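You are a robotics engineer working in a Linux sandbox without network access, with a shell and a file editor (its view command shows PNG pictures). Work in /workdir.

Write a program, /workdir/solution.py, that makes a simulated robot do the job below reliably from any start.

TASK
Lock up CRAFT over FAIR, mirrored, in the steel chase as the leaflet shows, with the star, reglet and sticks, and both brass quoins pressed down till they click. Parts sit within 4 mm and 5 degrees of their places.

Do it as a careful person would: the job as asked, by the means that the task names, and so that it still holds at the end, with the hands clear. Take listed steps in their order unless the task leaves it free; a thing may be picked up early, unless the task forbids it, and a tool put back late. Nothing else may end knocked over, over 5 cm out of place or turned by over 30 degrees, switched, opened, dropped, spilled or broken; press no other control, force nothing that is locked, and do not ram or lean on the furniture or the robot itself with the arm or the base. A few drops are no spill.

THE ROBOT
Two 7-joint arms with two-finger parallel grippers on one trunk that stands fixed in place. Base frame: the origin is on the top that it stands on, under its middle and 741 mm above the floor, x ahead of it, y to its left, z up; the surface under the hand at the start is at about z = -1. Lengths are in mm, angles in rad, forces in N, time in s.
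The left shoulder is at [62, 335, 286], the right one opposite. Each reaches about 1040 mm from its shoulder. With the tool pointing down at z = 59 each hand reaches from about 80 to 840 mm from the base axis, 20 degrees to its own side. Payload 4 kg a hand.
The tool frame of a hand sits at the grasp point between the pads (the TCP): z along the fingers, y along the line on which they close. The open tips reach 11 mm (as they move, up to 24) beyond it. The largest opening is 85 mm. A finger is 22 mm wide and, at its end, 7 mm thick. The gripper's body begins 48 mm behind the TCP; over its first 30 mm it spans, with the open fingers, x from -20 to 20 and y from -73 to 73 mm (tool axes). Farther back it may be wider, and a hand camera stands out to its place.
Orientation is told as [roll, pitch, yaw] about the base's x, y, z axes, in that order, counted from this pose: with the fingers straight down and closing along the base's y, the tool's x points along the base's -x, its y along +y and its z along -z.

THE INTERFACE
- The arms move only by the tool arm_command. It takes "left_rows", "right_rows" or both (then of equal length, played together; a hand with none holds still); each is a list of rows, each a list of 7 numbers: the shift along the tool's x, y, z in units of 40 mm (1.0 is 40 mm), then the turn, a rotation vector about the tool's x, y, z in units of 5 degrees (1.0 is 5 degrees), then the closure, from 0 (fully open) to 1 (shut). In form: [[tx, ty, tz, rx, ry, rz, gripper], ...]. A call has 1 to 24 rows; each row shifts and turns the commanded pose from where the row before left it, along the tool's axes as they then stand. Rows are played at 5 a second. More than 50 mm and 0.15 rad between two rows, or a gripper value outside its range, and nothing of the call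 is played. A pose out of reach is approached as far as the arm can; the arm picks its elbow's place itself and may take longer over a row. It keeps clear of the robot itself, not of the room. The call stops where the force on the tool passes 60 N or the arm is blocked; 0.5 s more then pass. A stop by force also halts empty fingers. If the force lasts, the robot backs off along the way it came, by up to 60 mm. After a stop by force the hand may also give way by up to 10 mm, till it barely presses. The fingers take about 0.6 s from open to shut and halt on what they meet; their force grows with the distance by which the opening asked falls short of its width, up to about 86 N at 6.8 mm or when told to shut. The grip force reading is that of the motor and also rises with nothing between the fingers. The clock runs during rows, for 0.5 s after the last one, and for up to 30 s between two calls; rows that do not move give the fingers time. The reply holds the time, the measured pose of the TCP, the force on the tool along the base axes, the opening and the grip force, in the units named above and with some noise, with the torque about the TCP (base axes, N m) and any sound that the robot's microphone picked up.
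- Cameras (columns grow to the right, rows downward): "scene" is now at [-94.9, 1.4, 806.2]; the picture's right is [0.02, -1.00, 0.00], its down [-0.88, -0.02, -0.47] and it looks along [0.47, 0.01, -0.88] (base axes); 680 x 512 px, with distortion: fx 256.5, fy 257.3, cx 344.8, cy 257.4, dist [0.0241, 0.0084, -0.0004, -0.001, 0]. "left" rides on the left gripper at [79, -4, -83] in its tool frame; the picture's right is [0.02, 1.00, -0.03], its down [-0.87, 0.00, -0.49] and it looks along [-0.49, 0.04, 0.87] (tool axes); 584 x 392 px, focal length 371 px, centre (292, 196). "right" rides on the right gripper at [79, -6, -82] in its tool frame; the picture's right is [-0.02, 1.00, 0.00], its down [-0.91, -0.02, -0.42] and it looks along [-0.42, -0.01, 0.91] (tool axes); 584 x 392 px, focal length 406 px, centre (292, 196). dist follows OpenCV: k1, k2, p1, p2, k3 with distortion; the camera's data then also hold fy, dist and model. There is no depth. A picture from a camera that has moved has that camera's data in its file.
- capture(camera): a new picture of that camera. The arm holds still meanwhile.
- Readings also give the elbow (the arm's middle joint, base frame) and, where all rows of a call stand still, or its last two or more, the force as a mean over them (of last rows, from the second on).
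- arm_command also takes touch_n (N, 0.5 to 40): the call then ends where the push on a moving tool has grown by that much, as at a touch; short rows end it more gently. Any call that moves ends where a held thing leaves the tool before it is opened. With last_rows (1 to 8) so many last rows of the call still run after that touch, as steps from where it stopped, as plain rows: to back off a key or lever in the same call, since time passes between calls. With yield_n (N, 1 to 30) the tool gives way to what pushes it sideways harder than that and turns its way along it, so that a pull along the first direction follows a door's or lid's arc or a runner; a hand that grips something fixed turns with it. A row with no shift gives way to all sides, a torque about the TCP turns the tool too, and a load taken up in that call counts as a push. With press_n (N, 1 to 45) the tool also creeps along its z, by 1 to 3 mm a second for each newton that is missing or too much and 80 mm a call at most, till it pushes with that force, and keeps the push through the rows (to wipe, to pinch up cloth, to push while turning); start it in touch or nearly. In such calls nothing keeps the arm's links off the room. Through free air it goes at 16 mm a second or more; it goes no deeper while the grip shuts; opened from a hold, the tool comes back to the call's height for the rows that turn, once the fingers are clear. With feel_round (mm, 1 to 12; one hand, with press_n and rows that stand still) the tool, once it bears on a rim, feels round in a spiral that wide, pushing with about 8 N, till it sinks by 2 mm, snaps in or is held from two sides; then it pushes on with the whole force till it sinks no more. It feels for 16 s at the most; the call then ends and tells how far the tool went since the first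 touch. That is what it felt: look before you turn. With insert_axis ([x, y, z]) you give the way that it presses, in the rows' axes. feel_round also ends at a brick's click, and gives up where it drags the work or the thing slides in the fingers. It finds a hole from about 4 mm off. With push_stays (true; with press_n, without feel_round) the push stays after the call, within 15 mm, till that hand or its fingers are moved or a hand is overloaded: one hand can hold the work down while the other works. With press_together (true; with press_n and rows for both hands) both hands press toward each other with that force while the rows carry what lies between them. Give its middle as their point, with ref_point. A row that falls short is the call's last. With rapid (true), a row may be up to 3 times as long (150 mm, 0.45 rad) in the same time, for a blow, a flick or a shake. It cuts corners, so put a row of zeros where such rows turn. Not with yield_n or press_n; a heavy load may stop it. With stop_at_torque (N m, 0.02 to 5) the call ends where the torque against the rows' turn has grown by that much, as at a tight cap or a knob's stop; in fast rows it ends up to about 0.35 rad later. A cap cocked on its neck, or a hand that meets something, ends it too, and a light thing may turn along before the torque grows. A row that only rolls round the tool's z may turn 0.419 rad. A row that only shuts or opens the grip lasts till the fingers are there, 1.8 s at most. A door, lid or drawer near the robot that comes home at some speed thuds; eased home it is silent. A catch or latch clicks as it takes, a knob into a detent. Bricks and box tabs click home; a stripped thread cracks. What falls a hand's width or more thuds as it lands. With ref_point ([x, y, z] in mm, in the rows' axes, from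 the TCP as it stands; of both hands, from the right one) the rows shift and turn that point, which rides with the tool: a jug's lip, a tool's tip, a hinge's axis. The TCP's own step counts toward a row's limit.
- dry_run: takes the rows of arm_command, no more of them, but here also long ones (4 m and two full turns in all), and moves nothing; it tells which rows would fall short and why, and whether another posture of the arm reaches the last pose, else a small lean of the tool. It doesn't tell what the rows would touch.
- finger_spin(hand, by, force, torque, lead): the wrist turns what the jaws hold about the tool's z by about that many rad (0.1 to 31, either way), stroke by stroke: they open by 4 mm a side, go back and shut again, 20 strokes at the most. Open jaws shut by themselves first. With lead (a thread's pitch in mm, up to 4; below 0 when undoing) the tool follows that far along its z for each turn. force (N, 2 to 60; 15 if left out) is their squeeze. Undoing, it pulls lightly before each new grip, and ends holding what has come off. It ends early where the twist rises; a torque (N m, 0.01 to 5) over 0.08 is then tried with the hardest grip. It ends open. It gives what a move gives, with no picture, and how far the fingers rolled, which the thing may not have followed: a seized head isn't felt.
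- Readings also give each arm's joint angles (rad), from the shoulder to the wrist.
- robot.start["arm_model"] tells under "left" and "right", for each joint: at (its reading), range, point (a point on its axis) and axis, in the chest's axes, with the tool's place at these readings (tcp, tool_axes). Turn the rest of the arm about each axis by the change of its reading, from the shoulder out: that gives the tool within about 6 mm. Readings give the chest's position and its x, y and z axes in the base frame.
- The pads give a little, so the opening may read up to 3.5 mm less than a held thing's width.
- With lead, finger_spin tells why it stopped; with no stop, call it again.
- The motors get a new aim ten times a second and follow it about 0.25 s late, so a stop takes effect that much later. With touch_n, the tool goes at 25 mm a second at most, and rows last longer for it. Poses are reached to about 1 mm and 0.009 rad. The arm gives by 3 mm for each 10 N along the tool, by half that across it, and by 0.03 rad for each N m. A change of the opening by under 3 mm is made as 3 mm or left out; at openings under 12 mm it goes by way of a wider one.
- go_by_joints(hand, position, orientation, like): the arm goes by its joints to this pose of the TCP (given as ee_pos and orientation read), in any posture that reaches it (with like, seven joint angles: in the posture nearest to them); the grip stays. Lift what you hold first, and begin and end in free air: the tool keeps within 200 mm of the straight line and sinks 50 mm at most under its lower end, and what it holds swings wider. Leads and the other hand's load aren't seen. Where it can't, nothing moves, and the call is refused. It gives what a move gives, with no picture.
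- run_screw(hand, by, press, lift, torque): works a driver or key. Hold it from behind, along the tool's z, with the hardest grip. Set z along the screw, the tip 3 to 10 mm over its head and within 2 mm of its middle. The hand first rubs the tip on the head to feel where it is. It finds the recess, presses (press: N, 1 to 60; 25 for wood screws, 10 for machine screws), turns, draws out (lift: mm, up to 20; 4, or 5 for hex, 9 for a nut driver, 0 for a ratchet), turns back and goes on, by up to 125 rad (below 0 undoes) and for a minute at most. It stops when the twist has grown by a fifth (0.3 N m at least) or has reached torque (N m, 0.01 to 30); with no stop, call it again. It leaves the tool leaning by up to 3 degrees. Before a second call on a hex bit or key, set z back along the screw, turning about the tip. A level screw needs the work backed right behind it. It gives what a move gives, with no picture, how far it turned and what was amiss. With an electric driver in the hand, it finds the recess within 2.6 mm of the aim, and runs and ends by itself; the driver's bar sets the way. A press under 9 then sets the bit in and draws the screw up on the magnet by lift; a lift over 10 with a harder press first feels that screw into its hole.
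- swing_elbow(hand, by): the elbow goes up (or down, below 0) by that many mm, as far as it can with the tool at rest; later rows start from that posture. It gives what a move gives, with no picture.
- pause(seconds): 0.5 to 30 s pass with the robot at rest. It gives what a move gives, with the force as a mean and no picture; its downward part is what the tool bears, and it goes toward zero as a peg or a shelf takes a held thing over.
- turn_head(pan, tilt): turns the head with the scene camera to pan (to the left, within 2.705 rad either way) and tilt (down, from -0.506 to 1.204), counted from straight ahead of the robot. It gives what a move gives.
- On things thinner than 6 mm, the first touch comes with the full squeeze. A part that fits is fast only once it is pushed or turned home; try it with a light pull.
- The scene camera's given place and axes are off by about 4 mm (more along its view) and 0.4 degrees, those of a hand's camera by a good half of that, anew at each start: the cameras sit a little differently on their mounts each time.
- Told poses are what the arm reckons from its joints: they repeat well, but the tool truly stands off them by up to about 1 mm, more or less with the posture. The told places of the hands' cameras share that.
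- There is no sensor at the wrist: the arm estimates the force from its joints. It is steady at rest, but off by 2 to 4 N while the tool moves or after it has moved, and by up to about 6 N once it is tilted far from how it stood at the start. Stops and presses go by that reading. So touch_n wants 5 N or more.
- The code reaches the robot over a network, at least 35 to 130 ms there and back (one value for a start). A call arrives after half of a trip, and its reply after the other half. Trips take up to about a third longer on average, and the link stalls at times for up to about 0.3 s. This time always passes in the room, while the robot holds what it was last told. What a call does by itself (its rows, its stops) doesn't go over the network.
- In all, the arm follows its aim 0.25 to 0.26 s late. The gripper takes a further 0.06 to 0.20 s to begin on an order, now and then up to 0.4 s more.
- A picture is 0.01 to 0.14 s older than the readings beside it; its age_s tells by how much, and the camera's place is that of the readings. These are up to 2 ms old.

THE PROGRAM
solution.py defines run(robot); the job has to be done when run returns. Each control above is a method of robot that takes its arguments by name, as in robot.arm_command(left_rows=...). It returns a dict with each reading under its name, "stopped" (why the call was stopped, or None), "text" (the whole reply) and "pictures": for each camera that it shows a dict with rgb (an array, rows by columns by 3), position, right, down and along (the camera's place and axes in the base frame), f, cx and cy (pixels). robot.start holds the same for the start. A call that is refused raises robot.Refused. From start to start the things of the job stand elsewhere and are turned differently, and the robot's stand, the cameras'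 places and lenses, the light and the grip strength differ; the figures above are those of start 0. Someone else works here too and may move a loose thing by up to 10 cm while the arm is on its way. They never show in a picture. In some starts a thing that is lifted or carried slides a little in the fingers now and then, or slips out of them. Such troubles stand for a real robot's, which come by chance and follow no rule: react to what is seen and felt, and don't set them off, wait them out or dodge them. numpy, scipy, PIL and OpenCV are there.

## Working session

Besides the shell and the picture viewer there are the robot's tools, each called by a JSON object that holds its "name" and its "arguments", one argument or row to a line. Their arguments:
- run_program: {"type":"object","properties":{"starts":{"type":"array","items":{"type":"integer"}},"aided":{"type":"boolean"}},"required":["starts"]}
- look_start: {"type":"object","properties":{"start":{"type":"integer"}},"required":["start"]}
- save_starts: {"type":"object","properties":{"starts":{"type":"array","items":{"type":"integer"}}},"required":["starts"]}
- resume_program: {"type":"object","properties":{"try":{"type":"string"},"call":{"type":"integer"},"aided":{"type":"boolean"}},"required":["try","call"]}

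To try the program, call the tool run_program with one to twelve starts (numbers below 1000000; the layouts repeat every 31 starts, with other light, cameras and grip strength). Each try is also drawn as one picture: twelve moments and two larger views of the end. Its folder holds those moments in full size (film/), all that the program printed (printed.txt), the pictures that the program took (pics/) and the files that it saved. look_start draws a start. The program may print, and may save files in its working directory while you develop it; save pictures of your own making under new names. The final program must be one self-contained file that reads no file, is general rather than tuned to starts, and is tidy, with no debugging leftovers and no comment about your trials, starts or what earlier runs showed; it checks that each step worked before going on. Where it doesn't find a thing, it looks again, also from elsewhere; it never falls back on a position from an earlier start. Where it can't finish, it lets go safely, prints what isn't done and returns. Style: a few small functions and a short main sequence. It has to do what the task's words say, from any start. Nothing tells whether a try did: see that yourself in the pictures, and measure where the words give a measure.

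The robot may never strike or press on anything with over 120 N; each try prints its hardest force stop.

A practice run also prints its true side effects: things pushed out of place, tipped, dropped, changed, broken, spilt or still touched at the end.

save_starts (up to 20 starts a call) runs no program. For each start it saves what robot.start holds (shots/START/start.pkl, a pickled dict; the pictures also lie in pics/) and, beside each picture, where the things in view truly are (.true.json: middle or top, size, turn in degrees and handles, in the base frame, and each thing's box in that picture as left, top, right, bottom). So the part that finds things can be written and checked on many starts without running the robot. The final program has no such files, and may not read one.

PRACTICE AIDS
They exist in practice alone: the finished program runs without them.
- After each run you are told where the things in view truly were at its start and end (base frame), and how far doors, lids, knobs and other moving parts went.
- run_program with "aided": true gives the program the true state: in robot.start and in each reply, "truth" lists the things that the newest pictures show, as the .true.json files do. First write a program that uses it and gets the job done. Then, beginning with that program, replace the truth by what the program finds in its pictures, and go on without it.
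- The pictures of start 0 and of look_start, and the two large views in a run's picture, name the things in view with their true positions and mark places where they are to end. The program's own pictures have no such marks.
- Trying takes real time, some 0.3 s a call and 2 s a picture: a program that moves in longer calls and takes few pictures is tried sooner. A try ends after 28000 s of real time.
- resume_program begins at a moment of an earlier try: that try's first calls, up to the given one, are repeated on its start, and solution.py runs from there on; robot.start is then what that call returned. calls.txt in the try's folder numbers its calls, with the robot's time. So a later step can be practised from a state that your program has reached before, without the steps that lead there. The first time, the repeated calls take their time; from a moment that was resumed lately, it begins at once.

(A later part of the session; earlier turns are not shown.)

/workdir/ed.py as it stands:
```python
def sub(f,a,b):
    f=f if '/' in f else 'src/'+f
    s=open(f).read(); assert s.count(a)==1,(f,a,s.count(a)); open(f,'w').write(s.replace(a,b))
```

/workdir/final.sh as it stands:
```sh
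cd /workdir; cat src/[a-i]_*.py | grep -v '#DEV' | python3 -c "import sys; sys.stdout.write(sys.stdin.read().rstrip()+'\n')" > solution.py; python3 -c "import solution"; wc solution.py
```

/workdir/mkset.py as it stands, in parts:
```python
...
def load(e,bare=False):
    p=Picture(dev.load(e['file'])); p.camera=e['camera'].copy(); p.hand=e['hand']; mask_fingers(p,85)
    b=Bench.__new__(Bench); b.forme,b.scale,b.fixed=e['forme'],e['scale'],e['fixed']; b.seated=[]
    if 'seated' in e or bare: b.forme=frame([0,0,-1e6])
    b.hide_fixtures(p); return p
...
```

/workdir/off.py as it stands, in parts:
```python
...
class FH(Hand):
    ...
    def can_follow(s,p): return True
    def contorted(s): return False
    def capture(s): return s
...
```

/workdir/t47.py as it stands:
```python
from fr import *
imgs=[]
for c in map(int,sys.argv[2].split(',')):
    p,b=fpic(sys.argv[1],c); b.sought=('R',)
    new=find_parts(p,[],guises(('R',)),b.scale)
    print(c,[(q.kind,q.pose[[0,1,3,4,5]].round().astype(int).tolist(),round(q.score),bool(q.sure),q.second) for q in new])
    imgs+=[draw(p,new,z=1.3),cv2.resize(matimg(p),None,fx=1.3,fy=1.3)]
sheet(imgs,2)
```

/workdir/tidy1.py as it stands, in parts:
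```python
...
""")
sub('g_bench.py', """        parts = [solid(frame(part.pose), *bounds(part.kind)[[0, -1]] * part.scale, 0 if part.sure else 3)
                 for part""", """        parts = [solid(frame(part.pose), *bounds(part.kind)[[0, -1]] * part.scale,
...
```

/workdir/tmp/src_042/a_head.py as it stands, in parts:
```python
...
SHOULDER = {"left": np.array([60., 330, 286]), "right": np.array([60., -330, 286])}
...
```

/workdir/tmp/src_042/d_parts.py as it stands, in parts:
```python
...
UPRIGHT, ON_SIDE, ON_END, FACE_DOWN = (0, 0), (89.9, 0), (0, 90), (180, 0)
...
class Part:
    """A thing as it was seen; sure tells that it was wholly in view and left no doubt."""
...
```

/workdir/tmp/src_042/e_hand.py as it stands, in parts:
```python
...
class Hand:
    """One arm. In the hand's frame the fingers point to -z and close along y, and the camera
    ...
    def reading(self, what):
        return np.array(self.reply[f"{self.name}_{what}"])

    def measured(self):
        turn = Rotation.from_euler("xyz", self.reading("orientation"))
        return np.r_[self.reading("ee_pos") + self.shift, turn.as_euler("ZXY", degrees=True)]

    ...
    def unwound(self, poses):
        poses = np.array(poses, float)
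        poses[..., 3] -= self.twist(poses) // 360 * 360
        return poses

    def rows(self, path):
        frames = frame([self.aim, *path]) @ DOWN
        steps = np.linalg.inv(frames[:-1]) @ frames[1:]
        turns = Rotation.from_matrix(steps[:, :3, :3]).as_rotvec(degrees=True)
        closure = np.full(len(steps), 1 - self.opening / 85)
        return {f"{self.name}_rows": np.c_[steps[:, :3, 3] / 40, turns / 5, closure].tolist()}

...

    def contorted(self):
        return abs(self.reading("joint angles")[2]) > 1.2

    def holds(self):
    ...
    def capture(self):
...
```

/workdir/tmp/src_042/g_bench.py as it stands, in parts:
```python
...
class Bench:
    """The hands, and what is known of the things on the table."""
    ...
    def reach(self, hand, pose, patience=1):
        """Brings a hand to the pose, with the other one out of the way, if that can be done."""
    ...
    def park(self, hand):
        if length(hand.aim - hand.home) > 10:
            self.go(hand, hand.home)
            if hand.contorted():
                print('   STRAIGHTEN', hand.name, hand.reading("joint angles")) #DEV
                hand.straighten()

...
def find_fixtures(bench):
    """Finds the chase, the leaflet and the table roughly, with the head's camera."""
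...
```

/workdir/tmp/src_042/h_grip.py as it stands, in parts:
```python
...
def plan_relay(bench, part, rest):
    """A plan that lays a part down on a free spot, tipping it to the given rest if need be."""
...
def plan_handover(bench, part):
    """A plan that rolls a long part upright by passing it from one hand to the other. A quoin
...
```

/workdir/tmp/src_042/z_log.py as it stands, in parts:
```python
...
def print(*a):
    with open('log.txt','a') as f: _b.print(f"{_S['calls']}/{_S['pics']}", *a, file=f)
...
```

```bash
cd /workdir && cat build.sh; ls -t *.py tmp/*.py | head -12; cat exp_base.py | head -80; ls runs | tail -12
```

```text
cd /workdir; cat src/[a-i]_*.py src/z_log.py $* > solution.py; python3 -c "import solution"
tmp/solution_042.py
solution.py
qs.py
tmp/z_q.py
t51.py
tmp/solution_038.py
t50.py
t49.py
tr3.py
ev2.py
tr2.py
pix2.py
import numpy as np, time
from scipy.spatial.transform import Rotation as Rot
R0=np.diag([-1.,1,-1])
def tip(g): return np.sqrt(57.5**2-(g/2-5.5)**2)-33
class Arm:
    def __init__(s,robot,h):
        s.r=robot; s.h=h; s.take(robot.start); s.g=0
    def take(s,d):
        s.d=d; s.p=np.array(d[s.h+'_ee_pos']); s.R=Rot.from_euler('xyz',d[s.h+'_orientation']).as_matrix()@R0
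    def go(s,p,R=None,step=40,tag='',still=1,**k):
        R=s.R if R is None else R
        p=np.array(p,float); rv=Rot.from_matrix(s.R.T@R).as_rotvec()
        n=int(max(1,np.ceil(np.linalg.norm(p-s.p)/step),np.ceil(np.linalg.norm(rv)/.14)))
        rows=[]
        for i in range(n):
            Ri=s.R@Rot.from_rotvec(rv*i/n).as_matrix()
            rows.append([*(Ri.T@(p-s.p)/n/40),*(np.degrees(rv)/n/5),s.g])
        rows+= [[0]*6+[s.g]]*still
        for i in range(0,len(rows),24):
            d=s.r.arm_command(**{s.h+'_rows':rows[i:i+24]},**k)
            if d['stopped']: break
        s.take(d)
        if tag or d['stopped']: print(tag,s.p.round(1),'err',(s.p-p).round(1),np.degrees(Rot.from_matrix(s.R.T@R).as_rotvec()).round(2),d['stopped'],'F',d[s.h+'_wrist_force'],'gap',d[s.h+'_finger_gap'],d[s.h+'_grip_force'],{k:v for k,v in d.items() if k not in s.r.start and 'allow' not in k})
        return d
    def grip(s,g,tag='grip'):
        s.g=1-g/85; return s.go(s.p,tag=tag)
    def cap(s): s.r.capture(camera=s.h)
def ori(r,p,y): return Rot.from_euler('xyz',np.radians([r,p,y])).as_matrix()@R0
038_start411
038_start414
038_start417
039_start407
040_start407
041_start407
042_start419
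042_start420
042_start421
042_start424
042_start426
042_start428
```

```bash
cd /workdir && cat tmp/z_q.py; cat src/z_log.py; python3 t47.py 042_start420 569,614,656,910; python3 -c "
import pickle;L=pickle.load(open('tmp/layouts.pkl','rb'))[17];print(L['k'],L['z'])"
```

```text
def _tr():
    for t in _S['truth'] or []:
        if 'long quoin' in str(t): print('   TRUE', {k:v for k,v in t.items() if k not in('box','name')})
def _run(robot):
    global SQUEEZE
    bench = Bench(robot)
    clear_view(bench)
    persist(bench, find_fixtures)
    for hand in bench.hands:
        persist(bench, calibrate, hand)
    bench.search([place.kind for place in PLACES] + ["spare"] * len(SPARE))
    part=locate(bench,PLACES[-1]); (g,t),=plan_relay(bench,part,ON_SIDE); take(bench,g,5); lay_down(bench,g,t)
    for depth,SQUEEZE in [(10,9),(10,9),(6,9),(10,3),(11.5,9)]*5:
        try:
            part=locate(bench,PLACES[-1]); _tr()
            grip=min(grips_on(bench, part, grid([-20], [depth], [0], [-15 if depth<11 else 0])),key=lambda g:g.cost+5*(g.hand.name=='right')); hand=grip.hand
            print('TRY',depth,SQUEEZE,part.pose)
            take(bench,grip,20); hand.capture(); _tr(); hand.grip=None
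            hand.move(raised(hand.aim,45),step=15); print('   lifted',hand.reading('finger_gap'),hand.reading('grip_force')); hand.capture(); _tr()
            tp=grip.pose_for(frame([0,0,8])@frame(part.pose)@frame([0,0,0,0,-24])); hand.move(raised(tp,20)); hand.move(tp,step=15,touch_n=10); hand.grip=grip; let_go(hand,14)
            bench.loose.append(part)
        except (Trouble,ValueError) as t:
            print('FAIL',t); recover(bench)
import builtins as _b, pickle as _p, time as _t, traceback as _tb
np.set_printoptions(suppress=True, precision=2, linewidth=200)
_S = dict(calls=0, pics=0, meta=[], bench=None, t0=_t.time())
def print(*a):
    with open('log.txt','a') as f: _b.print(f"{_S['calls']}/{_S['pics']}", *a, file=f)
_KNOWN = ('clock','ee_pos','orientation','wrist_force','mean force','torque','finger_gap','grip_force','joint angles','elbow','joints allow','chest ','head pan')
class _Spy:
    def __init__(s, robot): s._r = robot; s.start = robot.start; s.Refused = robot.Refused
    def __getattr__(s, name):
        def call(**k):
            r = getattr(s._r, name)(**k); _S['calls'] += 1; _S['truth'] = r.get('truth')
            odd = [l[:150] for l in r['text'].split('\n') if not any(w in l.split(':')[0] for w in _KNOWN) and 'as much as was asked' not in l]
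            if odd and name not in ('dry_run', 'capture'): print('   !', odd)
            for h in ('left','right'):
                q = r.get(h+'_joint angles')
                if q is not None and (abs(q[2]) > 1) != _S.get(h, False): _S[h] = abs(q[2]) > 1; print('   posture', h, q, r[h+'_ee_pos'])
            return r
        return call
_cap, _init, _run = Hand.capture, Bench.__init__, run
def _capture(self):
    p = _cap(self); b = _S['bench']; _S['pics'] += 1
    _S['meta'].append(dict(name=self.name, truth=_S.get('truth'), camera=p.camera, hand=p.hand, gap=float(self.reading('finger_gap')), call=_S['calls'], forme=b.forme, scale=b.scale, fixed=b.fixed,
        seated=[(q.kind, q.pose, q.scale) for q in b.seated()], loose=[(q.kind, q.pose, q.scale, q.score, q.sure) for q in b.loose], grip=self.grip and (self.grip.part.kind, self.grip.hold), cal=[(h.shift, h.mount_error) for h in b.hands]))
    _p.dump(_S['meta'], open('meta.pkl', 'wb'))
    return p
def _binit(self, robot): _S['bench'] = self; _init(self, robot)
Hand.capture, Bench.__init__ = _capture, _binit
def run(robot):
    try: _run(_Spy(robot))
    except Exception: print('CRASH', _tb.format_exc())
    print('END', round(_t.time() - _S['t0']), round(_t.process_time()))
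569 [('S', [386, -162, 272, 0, 0], 122, False, 114), ('long quoin', [274, -109, 180, 90, 0], 199, True, 143)]
614 [('S', [386, -161, 274, 0, 0], 311, True, 240), ('long quoin', [333, -229, 180, 90, 0], 199, True, 144)]
656 [('S', [383, -163, 274, 0, 0], 288, True, 223), ('long quoin', [331, -110, 210, 90, 0], 199, True, 145)]
910 [('long quoin', [188, 153, 240, 90, 0], 201, True, 139)]
1.0027153174289105 -2.0
```

View /tmp/m.png

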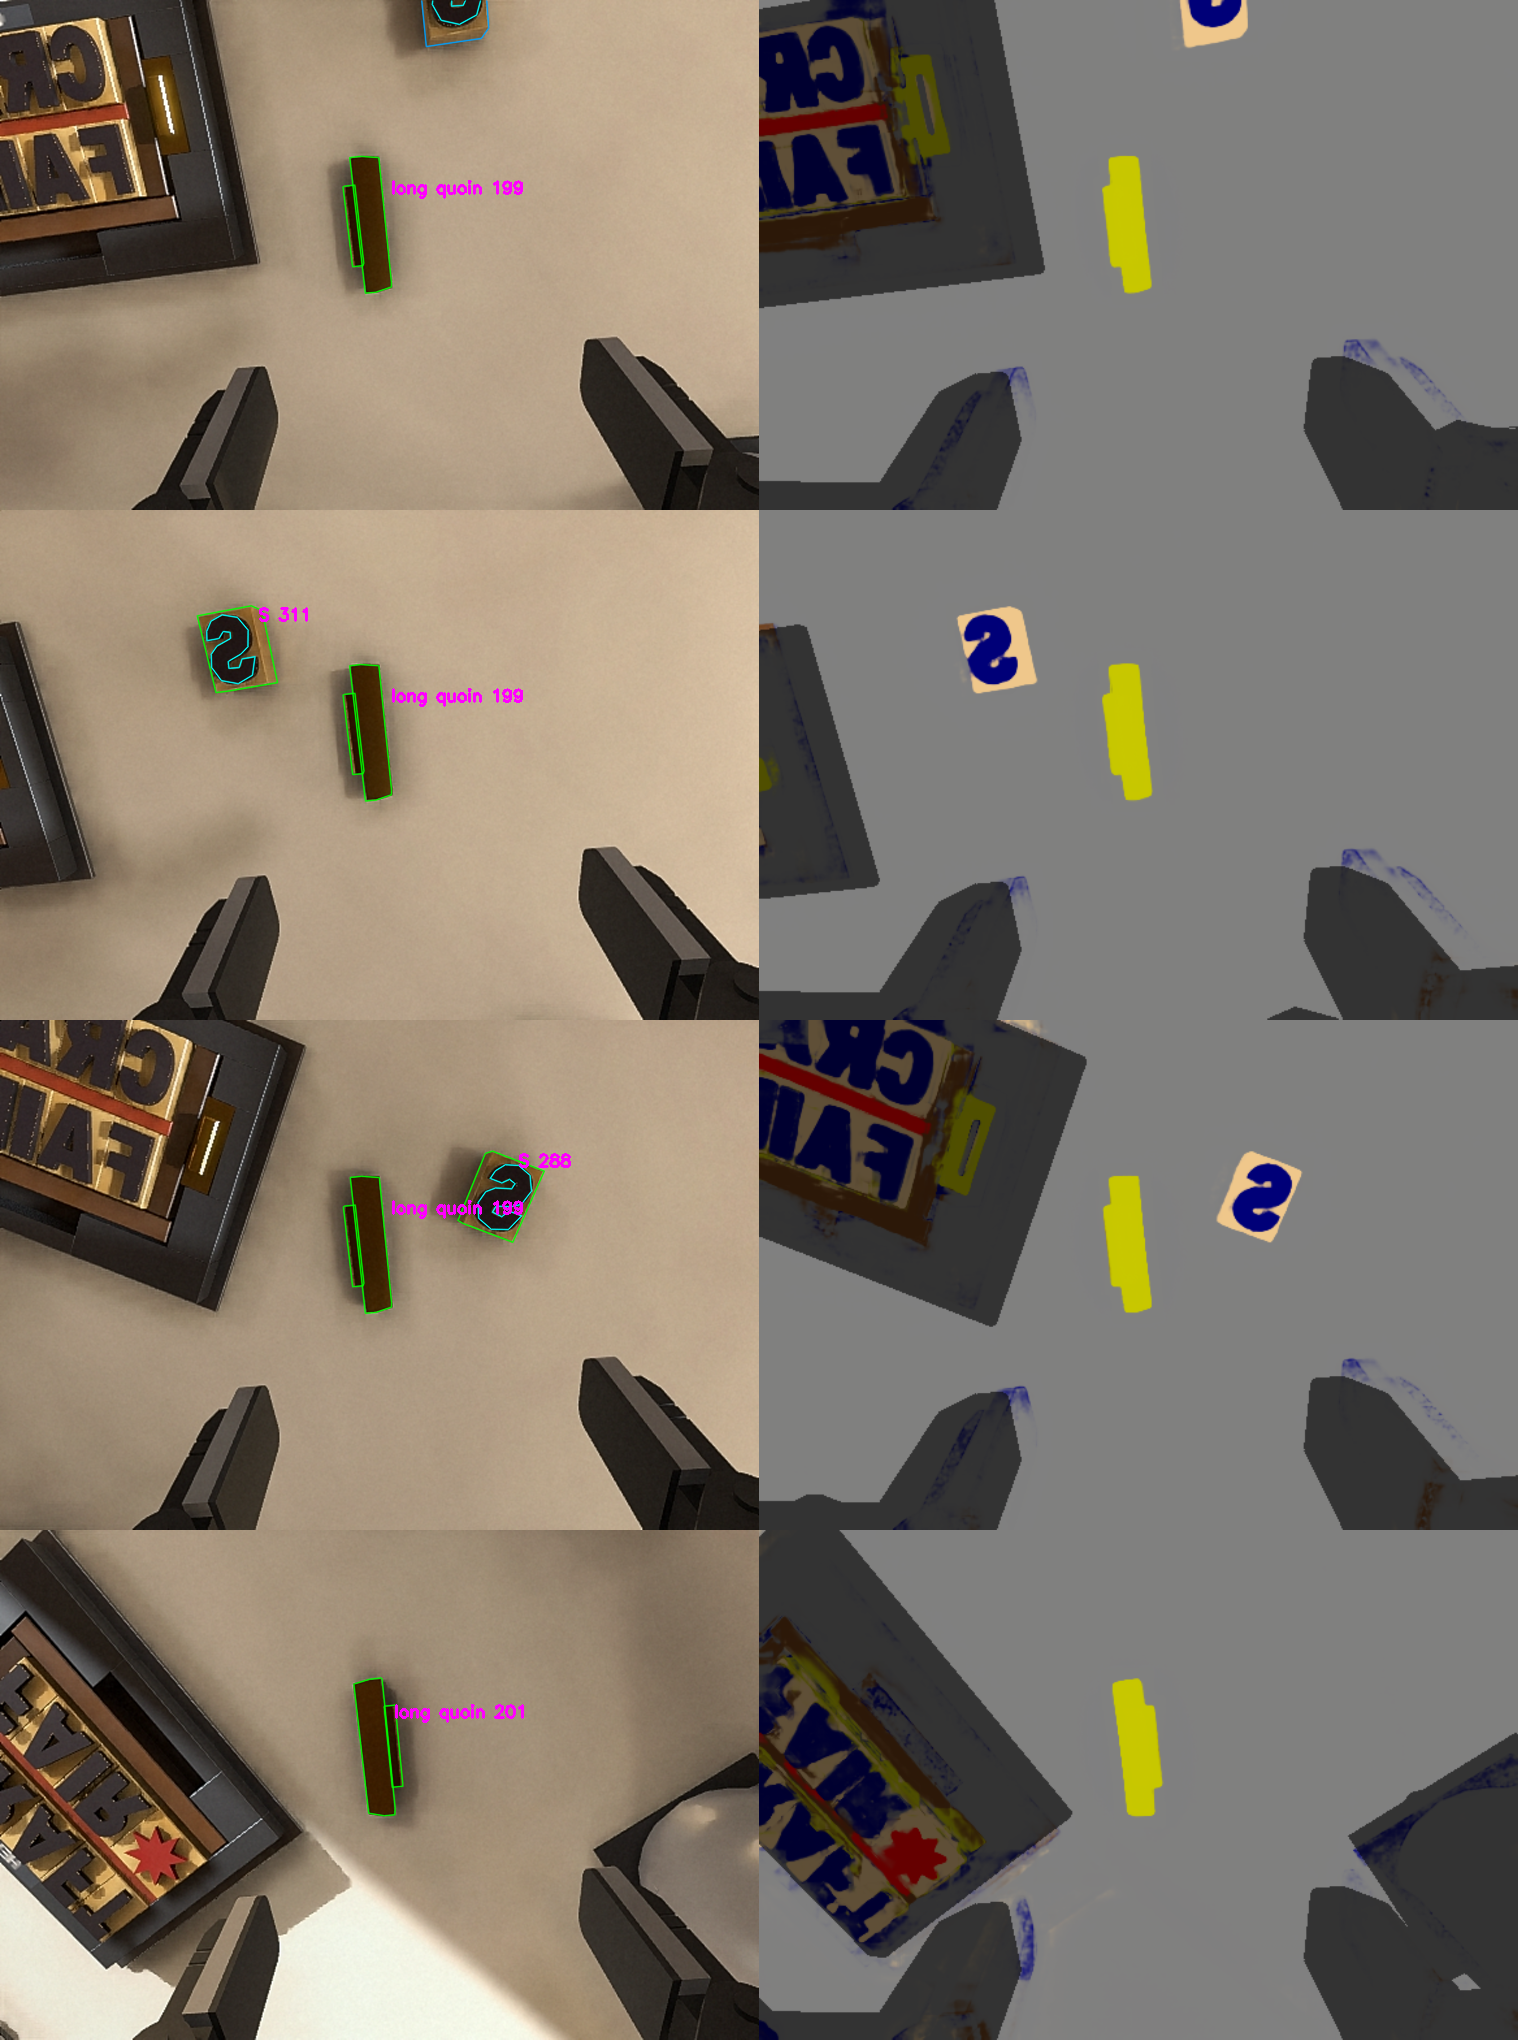

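```bash
cd /workdir && cat > tmp/z_h.py <<'E'
_cf=Hand.can_follow
def _cf2(self,path):
    try: text=self.robot.dry_run(**self.rows(path))["text"]
    except self.robot.Refused as e: text='REFUSED fall short '+str(e)
    ok='fall short' not in text
    print('  DRY',self.name,len(path),ok,path[-1].round(), '' if ok else text[:420])
    if not ok: print(path.round())
    return ok
Hand.can_follow=_cf2
def _run(robot):
    r0=dict(robot.start); r0['pictures']={}
    for n in SHOULDER: r0['pictures'][n]=robot.capture(camera=n)['pictures'][n]
    robot.start=r0
    print([ (n,r0[n+'_joint angles']) for n in SHOULDER])
    bench = Bench(robot)
    find_fixtures(bench); bench.scale=1.003
    for h in bench.hands: h.shift[2]=2; h.aim=h.unwound(h.measured())
    q=Part('long quoin',np.array([274,-109,7.5,180,89.9,0]),1.003,199,True)
    bench.loose=[Part('S',np.array([386,-162,9,272,0,0.]),1.003,199,True),Part('O',np.array([369,360,20,-99,89.9,0.]),1.003,199,True),q]
    print('relay', plan_relay(bench,q,UPRIGHT) is not None)
    print('hand', plan_handover(bench,q) is not None)
E
sh build.sh tmp/z_h.py
```

```text
(no output)
```

{"name": "resume_program", "arguments": {
  "try": "042_start420",
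  "call": 549
}}

```text
start 420: the program ran to its end; ended at 889 s after 15 calls; force stops 0; side effects: none; picture: runs/043_start420/film.png
truly, at the start (base frame, mm): letter c type block middle [281.0, -169.0, 9.0], turned 164.0 degrees; letter r type block middle [144.0, -173.0, 9.0], turned -81.0 degrees; letter a type block middle [411.0, -262.0, 9.0], turned 66.0 degrees; letter f type block middle [188.0, 244.0, 9.0], turned -76.0 degrees; letter t type block middle [342.0, 258.0, 9.0], turned 144.0 degrees; letter f type block middle [424.0, 228.0, 9.0], turned 114.0 degrees; letter a type block middle [115.0, 216.0, 9.0], turned 57.0 degrees; letter i type block middle [149.0, 141.0, 9.0], turned 154.0 degrees; letter r type block middle [320.0, -271.0, 9.0], turned -60.0 degrees; star type block middle [378.0, -364.0, 9.0], turned 75.0 degrees; thin red reglet middle [230.0, 340.0, 6.0], turned -5.0 degrees; long spacing stick middle [443.0, -19.0, 6.0], turned -90.0 degrees; short quoin middle [327.0, 457.0, 6.0], turned 176.0 degrees; long quoin middle [178.0, -265.0, 6.0], turned 145.0 degrees; letter s type block middle [386.0, -166.0, 9.0], turned -86.0 degrees; poster leaflet middle [615.0, 100.0, 130.0], turned -88.0 degrees
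truly, at the end (base frame, mm): letter c type block middle [372.0, 23.0, 13.0], turned -88.0 degrees; letter r type block middle [371.0, 52.0, 13.0], turned -88.0 degrees; letter a type block middle [323.0, 49.0, 13.0], turned -88.0 degrees; letter f type block middle [324.0, 20.0, 13.0], turned -88.0 degrees; letter t type block middle [368.0, 139.0, 13.0], turned -88.0 degrees; letter f type block middle [369.0, 113.0, 13.0], turned -88.0 degrees; letter a type block middle [370.0, 84.0, 13.0], turned -88.0 degrees; letter i type block middle [322.0, 72.0, 13.0], turned 92.0 degrees; letter r type block middle [321.0, 95.0, 13.0], turned -88.0 degrees; star type block middle [320.0, 130.0, 13.0], turned 92.0 degrees; thin red reglet middle [346.0, 79.0, 9.0], turned 92.0 degrees; short spacing stick middle [348.0, 0.0, 9.0], turned 0.0 degrees; long spacing stick middle [294.0, 70.0, 9.0], turned -88.0 degrees; short quoin middle [348.0, -14.0, 12.0], turned 91.0 degrees; long quoin middle [275.0, -111.0, 6.0], turned 180.0 degrees; letter o type block middle [369.0, 360.0, 19.0], turned -99.0 degrees
```

```bash
cd /workdir && sh final.sh; head -70 runs/043_start420/log.txt | cut -c1-600
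```

```text
 1662 11043 81110 solution.py
2/0 [('left', [1.47, -0.824, 1.136, 1.705, 0.752, 1.787, -0.965]), ('right', [0.059, 0.082, 0.801, 1.702, -0.063, 1.386, 0.089])]
3/0 fixtures [332.5   67.    -4.    92.25   1.02] 0.6329064100468106 528.068320570556 97.4439457190375 271.25 0.9206250000000001 0.4972915231111543 [331.5   66.    -4.    92.     0.99] 0.7292186799373852
3/0 relay False
4/0   DRY left 14 False [ 247. -159.   85.    0.  -45.  -15.] left hand would fall short: row 5, 6, 7, 8, 9, 10, 11, 12, 13, 14 (row 5: joint 1 at its end (1 is at the shoulder); short by 55.0 mm and 0.035 rad; another posture of the arm reaches the last pose)
4/0 [[ 405.  463.  294.  212.   -0.   -2.]
 [ 456.  359.  248.  205.   -0.   -5.]
 [ 475.  236.  202.  198.   -0.   -8.]
 [ 454.  106.  155.  192.   -0.  -10.]
 [ 391.  -19.  109.  185.   -0.  -13.]
 [ 312. -106.   72.  180.   -0.  -15.]
 [ 300. -106.   28.  180.   -0.  -15.]
 [ 302. -116.   79.  149.   -8.  -15.]
 [ 291. -125.   87.  118.  -16.  -15.]
 [ 280. -135.   94.   87.  -23.  -15.]
 [ 268. -143.  102.   56.  -31.  -15.]
 [ 257. -152.  109.   25.  -39.  -15.]
 [ 247. -159.  115.    0.  -45.  -15.]
 [ 247. -159.   85.    0.  -45.  -15.]]
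5/0   DRY left 15 False [ 287. -177.   85.  -30.  -45.  -15.] left hand would fall short: row 5, 6, 7, 8, 9, 10, 11, 12, 13, 14, 15 (row 5: joint 1 at its end (1 is at the shoulder); short by 55.0 mm and 0.035 rad; another posture of the arm reaches the last pose)
5/0 [[ 405.  463.  294.  212.   -0.   -2.]
 [ 456.  359.  248.  205.   -0.   -5.]
 [ 475.  236.  202.  198.   -0.   -8.]
 [ 454.  106.  155.  192.   -0.  -10.]
 [ 391.  -19.  109.  185.   -0.  -13.]
 [ 312. -106.   72.  180.   -0.  -15.]
 [ 300. -106.   28.  180.   -0.  -15.]
 [ 310. -113.   76.  160.   -4.  -15.]
 [ 307. -124.   83.  128.  -11.  -15.]
 [ 303. -135.   89.   95.  -18.  -15.]
 [ 299. -146.   96.   62.  -25.  -15.]
 [ 295. -157.  103.   29.  -32.  -15.]
 [ 291. -169.  110.   -4.  -39.  -15.]
 [ 287. -177.  115.  -30.  -45.  -15.]
 [ 287. -177.   85.  -30.  -45.  -15.]]
6/0   DRY left 14 False [ 217. -159.   85.    0.  -45.  -15.] left hand would fall short: row 5, 6, 7, 8, 9, 10, 11, 12, 13, 14 (row 5: joint 1 at its end (1 is at the shoulder); short by 55.0 mm and 0.035 rad; another posture of the arm reaches the last pose)
6/0 [[ 405.  463.  294.  212.   -0.   -2.]
 [ 456.  359.  248.  205.   -0.   -5.]
 [ 475.  236.  202.  198.   -0.   -8.]
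 [ 454.  106.  155.  192.   -0.  -10.]
 [ 391.  -19.  109.  185.   -0.  -13.]
 [ 312. -106.   72.  180.   -0.  -15.]
 [ 300. -106.   28.  180.   -0.  -15.]
 [ 297. -117.   79.  149.   -8.  -15.]
 [ 281. -126.   87.  118.  -16.  -15.]
 [ 265. -136.   94.   87.  -23.  -15.]
 [ 248. -145.  102.   56.  -31.  -15.]
 [ 231. -153.  109.   25.  -39.  -15.]
 [ 217. -159.  115.    0.  -45.  -15.]
 [ 217. -159.   85.    0.  -45.  -15.]]
7/0   DRY right 15 True [ 300. -184.   85.  180.  -45.  -15.] 
8/0   DRY left 15 False [ 247. -172.   31.   -0.    0.  -15.] left hand would fall short: row 5, 6, 7, 8, 9, 10, 11, 12, 13, 14, 15 (row 5: joint 1 at its end (1 is at the shoulder); short by 143.0 mm and 0.593 rad; another posture of the arm reaches the last pose)
8/0 [[ 405.  453.  302.  181.   -8.   -2.]
 [ 451.  339.  263.  143.  -15.   -5.]
 [ 458.  208.  224.  106.  -23.   -8.]
 [ 420.   75.  186.   69.  -31.  -10.]
 [ 337.  -46.  147.   31.  -39.  -13.]
 [ 235. -125.  115.   -0.  -45.  -15.]
 [ 247. -156.   84.   -0.  -45.  -15.]
 [ 237. -133.  106.   -0.  -37.  -15.]
 [ 239. -140.   97.   -0.  -30.  -15.]
 [ 241. -148.   88.   -0.  -22.  -15.]
 [ 243. -156.   79.   -0.  -15.  -15.]
 [ 245. -164.   70.   -0.   -7.  -15.]
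 [ 247. -172.   61.   -0.    0.  -15.]
 [ 247. -172.   61.   -0.    0.  -15.]
 [ 247. -172.   31.   -0.    0.  -15.]]
9/0   DRY right 15 True [ 270. -184.   85.  180.  -45.  -15.] 
10/0   DRY left 15 False [ 217. -172.   31.   -0.    0.  -15.] left hand would fall short: row 4, 5, 6, 7, 8, 9, 10, 11, 12, 13, 14, 15 (row 4: joint 1 at its end (1 is at the shoulder); short by 20.0 mm and 0.087 rad; another posture of the arm reaches the last pose)
10/0 [[ 405.  449.  302.  181.   -8.   -2.]
 [ 448.  331.  263.  143.  -15.   -5.]
```

```bash
cd /workdir && python3 - <<'E'
from ed import sub
sub('e_hand.py','''    def contorted(self):
        return abs(self.reading("joint angles")[2]) > 1.2
''','''    def contorted(self, limit=1.2):
        """Whether the upper arm has rolled by more than so many radians, which costs reach."""
        return abs(self.reading("joint angles")[2]) > limit
''')
sub('g_bench.py','''            if hand.contorted():
''','''            if hand.contorted(.5):
''')
sub('./off.py','def contorted(s): return False','def contorted(s,l=0): return False')
E
sh final.sh && python3 lint.py; cp -r src tmp/src_044; cp solution.py tmp/solution_044.py
```

```text
 1663 11059 81221 solution.py
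attrs never read set()
long [] triple blank False
['            print(f"A step has failed: {trouble}.")', '        print("The forme is locked up: both quoins have clicked.")', '        print(f"Not done, since {trouble}. Not in place: {missing}.")']
[(22, 'set_in'), (23, '__init__'), (23, 'find_parts'), (23, 'search'), (24, 'calibrate'), (24, 'fit_chase'), (25, 'locate'), (32, 'route')]
```

{"name": "run_program", "arguments": {
  "starts": [451,429,432,433,435,440]
}}

```text
start 451: the program ran to its end; ended at 931 s after 572 calls; force stops 0; side effects: none; picture: runs/044_start451/film.png
truly, at the start (base frame, mm): letter c type block middle [281.0, -169.0, 9.0], turned 164.0 degrees; letter r type block middle [144.0, -173.0, 9.0], turned -81.0 degrees; letter a type block middle [411.0, -262.0, 9.0], turned 66.0 degrees; letter f type block middle [188.0, 244.0, 9.0], turned -76.0 degrees; letter t type block middle [342.0, 258.0, 9.0], turned 144.0 degrees; letter f type block middle [424.0, 229.0, 9.0], turned 114.0 degrees; letter a type block middle [115.0, 216.0, 9.0], turned 57.0 degrees; letter i type block middle [149.0, 141.0, 9.0], turned 154.0 degrees; letter r type block middle [320.0, -270.0, 9.0], turned -60.0 degrees; star type block middle [378.0, -364.0, 9.0], turned 75.0 degrees; thin red reglet middle [230.0, 340.0, 6.0], turned -5.0 degrees; long spacing stick middle [443.0, -19.0, 6.0], turned -90.0 degrees; short quoin middle [327.0, 457.0, 6.0], turned 176.0 degrees; long quoin middle [178.0, -265.0, 6.0], turned 145.0 degrees; poster leaflet middle [615.0, 101.0, 130.0], turned -88.0 degrees; letter o type block middle [369.0, 360.0, 19.0], turned -99.0 degrees
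truly, at the end (base frame, mm): letter c type block middle [363.0, 18.0, 13.0], turned -88.0 degrees; letter r type block middle [362.0, 48.0, 13.0], turned -88.0 degrees; letter a type block middle [314.0, 44.0, 13.0], turned -88.0 degrees; letter f type block middle [315.0, 15.0, 13.0], turned -88.0 degrees; letter t type block middle [360.0, 134.0, 13.0], turned -88.0 degrees; letter f type block middle [360.0, 108.0, 13.0], turned -88.0 degrees; letter a type block middle [361.0, 79.0, 13.0], turned -88.0 degrees; letter i type block middle [314.0, 68.0, 13.0], turned 92.0 degrees; letter r type block middle [313.0, 90.0, 13.0], turned -88.0 degrees; star type block middle [312.0, 126.0, 13.0], turned 92.0 degrees; thin red reglet middle [337.0, 74.0, 9.0], turned 92.0 degrees; short spacing stick middle [339.0, -5.0, 9.0], turned 2.0 degrees; long spacing stick middle [286.0, 66.0, 9.0], turned -88.0 degrees; short quoin middle [340.0, -19.0, 12.0], turned -88.0 degrees; long quoin middle [272.0, 72.0, 12.0], turned 92.0 degrees; letter o type block middle [369.0, 360.0, 19.0], turned -99.0 degrees
A step has failed: the F is not between the fingers.
The forme is locked up: both quoins have clicked.

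start 429: the program ran to its end; ended at 839 s after 514 calls; force stops 0; side effects: none; picture: runs/044_start429/film.png
truly, at the start (base frame, mm): letter c type block middle [315.0, -371.0, 4.0], turned 34.0 degrees; letter r type block middle [229.0, 273.0, 4.0], turned 110.0 degrees; letter a type block middle [151.0, -52.0, 4.0], turned 120.0 degrees; letter f type block middle [426.0, -389.0, 4.0], turned 125.0 degrees; letter t type block middle [453.0, 117.0, 4.0], turned 160.0 degrees; letter f type block middle [495.0, 286.0, 4.0], turned 67.0 degrees; letter a type block middle [266.0, -207.0, 4.0], turned 175.0 degrees; letter i type block middle [175.0, -369.0, 4.0], turned -43.0 degrees; letter r type block middle [117.0, 32.0, 4.0], turned 6.0 degrees; star type block middle [214.0, 341.0, 4.0], turned 29.0 degrees; thin red reglet middle [299.0, 134.0, 0.0], turned 177.0 degrees; short spacing stick middle [89.0, -169.0, 0.0], turned 164.0 degrees; long spacing stick middle [295.0, 293.0, 0.0], turned 110.0 degrees; short quoin middle [437.0, 33.0, 0.0], turned -72.0 degrees; long quoin middle [390.0, 390.0, 0.0], turned 104.0 degrees; poster leaflet middle [587.0, -49.0, 126.0], turned -91.0 degrees
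truly, at the end (base frame, mm): letter c type block middle [339.0, -87.0, 9.0], turned -92.0 degrees; letter r type block middle [286.0, -1.0, 9.0], turned -92.0 degrees; letter a type block middle [341.0, -17.0, 9.0], turned -92.0 degrees; letter f type block middle [284.0, -87.0, 9.0], turned -92.0 degrees; letter t type block middle [343.0, 45.0, 9.0], turned -92.0 degrees; letter f type block middle [342.0, 16.0, 9.0], turned -92.0 degrees; letter a type block middle [285.0, -54.0, 9.0], turned -92.0 degrees; letter i type block middle [286.0, -27.0, 9.0], turned -92.0 degrees; letter r type block middle [340.0, -53.0, 9.0], turned -92.0 degrees; star type block middle [288.0, 39.0, 9.0], turned -2.0 degrees; thin red reglet middle [313.0, -21.0, 5.0], turned -92.0 degrees; short spacing stick middle [309.0, -111.0, 5.0], turned 178.0 degrees; long spacing stick middle [255.0, -28.0, 5.0], turned 88.0 degrees; short quoin middle [309.0, -127.0, 8.0], turned -92.0 degrees; long quoin middle [238.0, -19.0, 8.0], turned 88.0 degrees; letter o type block middle [368.0, 263.0, 15.0], turned -140.0 degrees
The forme is locked up: both quoins have clicked.

start 432: the program ran to its end; ended at 1186 s after 700 calls; force stops 0; side effects: none; picture: runs/044_start432/film.png
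truly, at the start (base frame, mm): letter c type block middle [415.0, -365.0, 2.0], turned -43.0 degrees; letter r type block middle [367.0, 158.0, 2.0], turned -29.0 degrees; letter a type block middle [283.0, -335.0, 2.0], turned -121.0 degrees; letter f type block middle [351.0, 230.0, 2.0], turned 9.0 degrees; letter t type block middle [432.0, 273.0, 2.0], turned 91.0 degrees; letter f type block middle [412.0, -217.0, 2.0], turned -69.0 degrees; letter a type block middle [365.0, 328.0, 2.0], turned 174.0 degrees; letter i type block middle [484.0, -154.0, 2.0], turned 1.0 degrees; letter r type block middle [332.0, -383.0, 2.0], turned -110.0 degrees; star type block middle [242.0, 233.0, 2.0], turned 100.0 degrees; thin red reglet middle [235.0, 329.0, -2.0], turned 18.0 degrees; short spacing stick middle [264.0, 422.0, -2.0], turned 14.0 degrees; long spacing stick middle [442.0, -42.0, -2.0], turned -86.0 degrees; short quoin middle [338.0, -270.0, -2.0], turned -9.0 degrees; long quoin middle [249.0, -250.0, -2.0], turned 118.0 degrees; poster leaflet middle [613.0, 51.0, 128.0], turned -84.0 degrees
truly, at the end (base frame, mm): letter c type block middle [372.0, -94.0, 6.0], turned -85.0 degrees; letter r type block middle [370.0, -63.0, 6.0], turned -85.0 degrees; letter a type block middle [319.0, -70.0, 6.0], turned -85.0 degrees; letter f type block middle [364.0, 1.0, 6.0], turned -85.0 degrees; letter t type block middle [361.0, 28.0, 6.0], turned -85.0 degrees; letter f type block middle [322.0, -101.0, 6.0], turned -85.0 degrees; letter a type block middle [367.0, -30.0, 6.0], turned -85.0 degrees; letter i type block middle [317.0, -45.0, 6.0], turned 95.0 degrees; letter r type block middle [315.0, -21.0, 6.0], turned -85.0 degrees; star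 type block middle [311.0, 16.0, 6.0], turned 95.0 degrees; thin red reglet middle [342.0, -37.0, 2.0], turned 95.0 degrees; short spacing stick middle [348.0, -120.0, 2.0], turned 5.0 degrees; long spacing stick middle [289.0, -50.0, 2.0], turned -85.0 degrees; short quoin middle [349.0, -135.0, 5.0], turned 94.0 degrees; long quoin middle [272.0, -43.0, 5.0], turned 95.0 degrees
A step has failed: the T has left the fingers.
A step has failed: the A has left the fingers.
A step has failed: the short stick has left the fingers.
A step has failed: the short quoin has left the fingers.
The forme is locked up: both quoins have clicked.

start 433: the program ran to its end; ended at 1056 s after 621 calls; force stops 0; side effects: none; picture: runs/044_start433/film.png
truly, at the start (base frame, mm): letter c type block middle [181.0, -166.0, 13.0], turned 67.0 degrees; letter r type block middle [354.0, 145.0, 13.0], turned 118.0 degrees; letter a type block middle [167.0, -366.0, 13.0], turned 113.0 degrees; letter f type block middle [358.0, -295.0, 13.0], turned 18.0 degrees; letter t type block middle [177.0, -4.0, 13.0], turned -21.0 degrees; letter f type block middle [204.0, -300.0, 13.0], turned 86.0 degrees; letter a type block middle [424.0, 323.0, 13.0], turned 133.0 degrees; letter i type block middle [510.0, 50.0, 13.0], turned 151.0 degrees; letter r type block middle [424.0, -475.0, 13.0], turned -27.0 degrees; star type block middle [551.0, -413.0, 13.0], turned -58.0 degrees; thin red reglet middle [342.0, 334.0, 9.0], turned -124.0 degrees; short spacing stick middle [253.0, -482.0, 9.0], turned 160.0 degrees; long spacing stick middle [467.0, -71.0, 9.0], turned -99.0 degrees; short quoin middle [453.0, 225.0, 9.0], turned -154.0 degrees;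 long quoin middle [562.0, 343.0, 9.0], turned 110.0 degrees; letter s type block middle [472.0, -340.0, 11.0], turned -129.0 degrees
truly, at the end (base frame, mm): letter c type block middle [379.0, -157.0, 17.0], turned -93.0 degrees; letter r type block middle [380.0, -123.0, 17.0], turned -93.0 degrees; letter a type block middle [382.0, -87.0, 17.0], turned -93.0 degrees; letter f type block middle [383.0, -54.0, 17.0], turned -93.0 degrees; letter t type block middle [385.0, -25.0, 17.0], turned -93.0 degrees; letter f type block middle [324.0, -156.0, 17.0], turned -93.0 degrees; letter a type block middle [326.0, -123.0, 17.0], turned -93.0 degrees; letter i type block middle [327.0, -96.0, 17.0], turned -93.0 degrees; letter r type block middle [328.0, -71.0, 17.0], turned -93.0 degrees; star type block middle [330.0, -31.0, 17.0], turned -3.0 degrees; thin red reglet middle [354.0, -91.0, 13.0], turned -93.0 degrees; short spacing stick middle [350.0, -180.0, 13.0], turned 177.0 degrees; long spacing stick middle [296.0, -96.0, 13.0], turned -93.0 degrees; short quoin middle [349.0, -196.0, 16.0], turned 87.0 degrees; long quoin middle [280.0, -88.0, 16.0], turned 87.0 degrees; letter s type block middle [472.0, -340.0, 11.0], turned -129.0 degrees
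A step has failed: the R has left the fingers.
The forme is locked up: both quoins have clicked.

start 435: the program ran to its end; ended at 886 s after 547 calls; force stops 0; side effects: none; picture: runs/044_start435/film.png
truly, at the start (base frame, mm): letter c type block middle [321.0, -340.0, 7.0], turned -10.0 degrees; letter r type block middle [564.0, 378.0, 7.0], turned -42.0 degrees; letter a type block middle [186.0, 327.0, 7.0], turned -148.0 degrees; letter f type block middle [213.0, 189.0, 7.0], turned -139.0 degrees; letter t type block middle [523.0, -305.0, 7.0], turned 37.0 degrees; letter f type block middle [398.0, -344.0, 7.0], turned 63.0 degrees; letter a type block middle [123.0, 192.0, 7.0], turned -106.0 degrees; letter i type block middle [436.0, -143.0, 7.0], turned 81.0 degrees; letter r type block middle [444.0, 203.0, 7.0], turned -96.0 degrees; star type block middle [318.0, -224.0, 7.0], turned -99.0 degrees; thin red reglet middle [216.0, -51.0, 4.0], turned 72.0 degrees; short spacing stick middle [316.0, 470.0, 4.0], turned -129.0 degrees; long spacing stick middle [349.0, 271.0, 4.0], turned 85.0 degrees; short quoin middle [551.0, -239.0, 4.0], turned -26.0 degrees; long quoin middle [213.0, -274.0, 4.0], turned 26.0 degrees; letter o type block middle [469.0, 312.0, 13.0], turned 45.0 degrees
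truly, at the end (base frame, mm): letter c type block middle [375.0, -2.0, 11.0], turned -91.0 degrees; letter r type block middle [327.0, 73.0, 11.0], turned -91.0 degrees; letter a type block middle [327.0, 26.0, 11.0], turned -91.0 degrees; letter f type block middle [376.0, 88.0, 11.0], turned -91.0 degrees; letter t type block middle [376.0, 115.0, 11.0], turned -91.0 degrees; letter f type block middle [326.0, -3.0, 11.0], turned -91.0 degrees; letter a type block middle [376.0, 59.0, 11.0], turned -91.0 degrees; letter i type block middle [327.0, 50.0, 11.0], turned 89.0 degrees; letter r type block middle [375.0, 27.0, 11.0], turned -91.0 degrees; star type block middle [328.0, 108.0, 11.0], turned -91.0 degrees; thin red reglet middle [351.0, 55.0, 8.0], turned 89.0 degrees; short spacing stick middle [350.0, -24.0, 8.0], turned 179.0 degrees; long spacing stick middle [300.0, 49.0, 8.0], turned 89.0 degrees; short quoin middle [349.0, -39.0, 11.0], turned -91.0 degrees; long quoin middle [285.0, 56.0, 11.0], turned -91.0 degrees; letter o type block middle [469.0, 312.0, 13.0], turned 45.0 degrees
A step has failed: the C is not between the fingers.
The forme is locked up: both quoins have clicked.

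start 440: the program ran to its end; ended at 914 s after 567 calls; force stops 0; side effects: none; picture: runs/044_start440/film.png
truly, at the start (base frame, mm): letter c type block middle [212.0, -35.0, 3.0], turned 86.0 degrees; letter r type block middle [148.0, -236.0, 3.0], turned 141.0 degrees; letter a type block middle [669.0, 13.0, 3.0], turned 179.0 degrees; letter f type block middle [257.0, 30.0, 3.0], turned 111.0 degrees; letter t type block middle [350.0, 147.0, 3.0], turned 109.0 degrees; letter f type block middle [646.0, 236.0, 3.0], turned -41.0 degrees; letter a type block middle [302.0, -146.0, 3.0], turned -176.0 degrees; letter i type block middle [228.0, 108.0, 3.0], turned -42.0 degrees; letter r type block middle [627.0, -42.0, 3.0], turned -169.0 degrees; star type block middle [738.0, 205.0, 3.0], turned 69.0 degrees; thin red reglet middle [587.0, -131.0, -1.0], turned -180.0 degrees; short spacing stick middle [155.0, 84.0, -1.0], turned -84.0 degrees; long spacing stick middle [898.0, 50.0, -1.0], turned 92.0 degrees; short quoin middle [782.0, 17.0, -1.0], turned 34.0 degrees; long quoin middle [808.0, -130.0, -1.0], turned -9.0 degrees; poster leaflet middle [484.0, -291.0, 116.0], turned -179.0 degrees
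truly, at the end (base frame, mm): letter c type block middle [426.0, -38.0, 7.0], turned -179.0 degrees; letter r type block middle [502.0, 14.0, 7.0], turned -179.0 degrees; letter a type block middle [490.0, -36.0, 7.0], turned -179.0 degrees; letter f type block middle [424.0, 12.0, 7.0], turned -179.0 degrees; letter t type block middle [547.0, -35.0, 7.0], turned -179.0 degrees; letter f type block middle [520.0, -35.0, 7.0], turned -179.0 degrees; letter a type block middle [454.0, 13.0, 7.0], turned -179.0 degrees; letter i type block middle [478.0, 14.0, 7.0], turned 1.0 degrees; letter r type block middle [457.0, -37.0, 7.0], turned -179.0 degrees; star type block middle [538.0, 15.0, 7.0], turned 91.0 degrees; thin red reglet middle [485.0, -11.0, 3.0], turned -179.0 degrees; short spacing stick middle [403.0, -13.0, 3.0], turned -88.0 degrees; long spacing stick middle [477.0, 42.0, 3.0], turned -179.0 degrees; short quoin middle [388.0, -13.0, 6.0], turned 1.0 degrees; long quoin middle [483.0, 57.0, 6.0], turned -179.0 degrees; poster leaflet middle [484.0, -291.0, 116.0], turned -179.0 degrees
A step has failed: the F is not between the fingers.
The forme is locked up: both quoins have clicked.
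```

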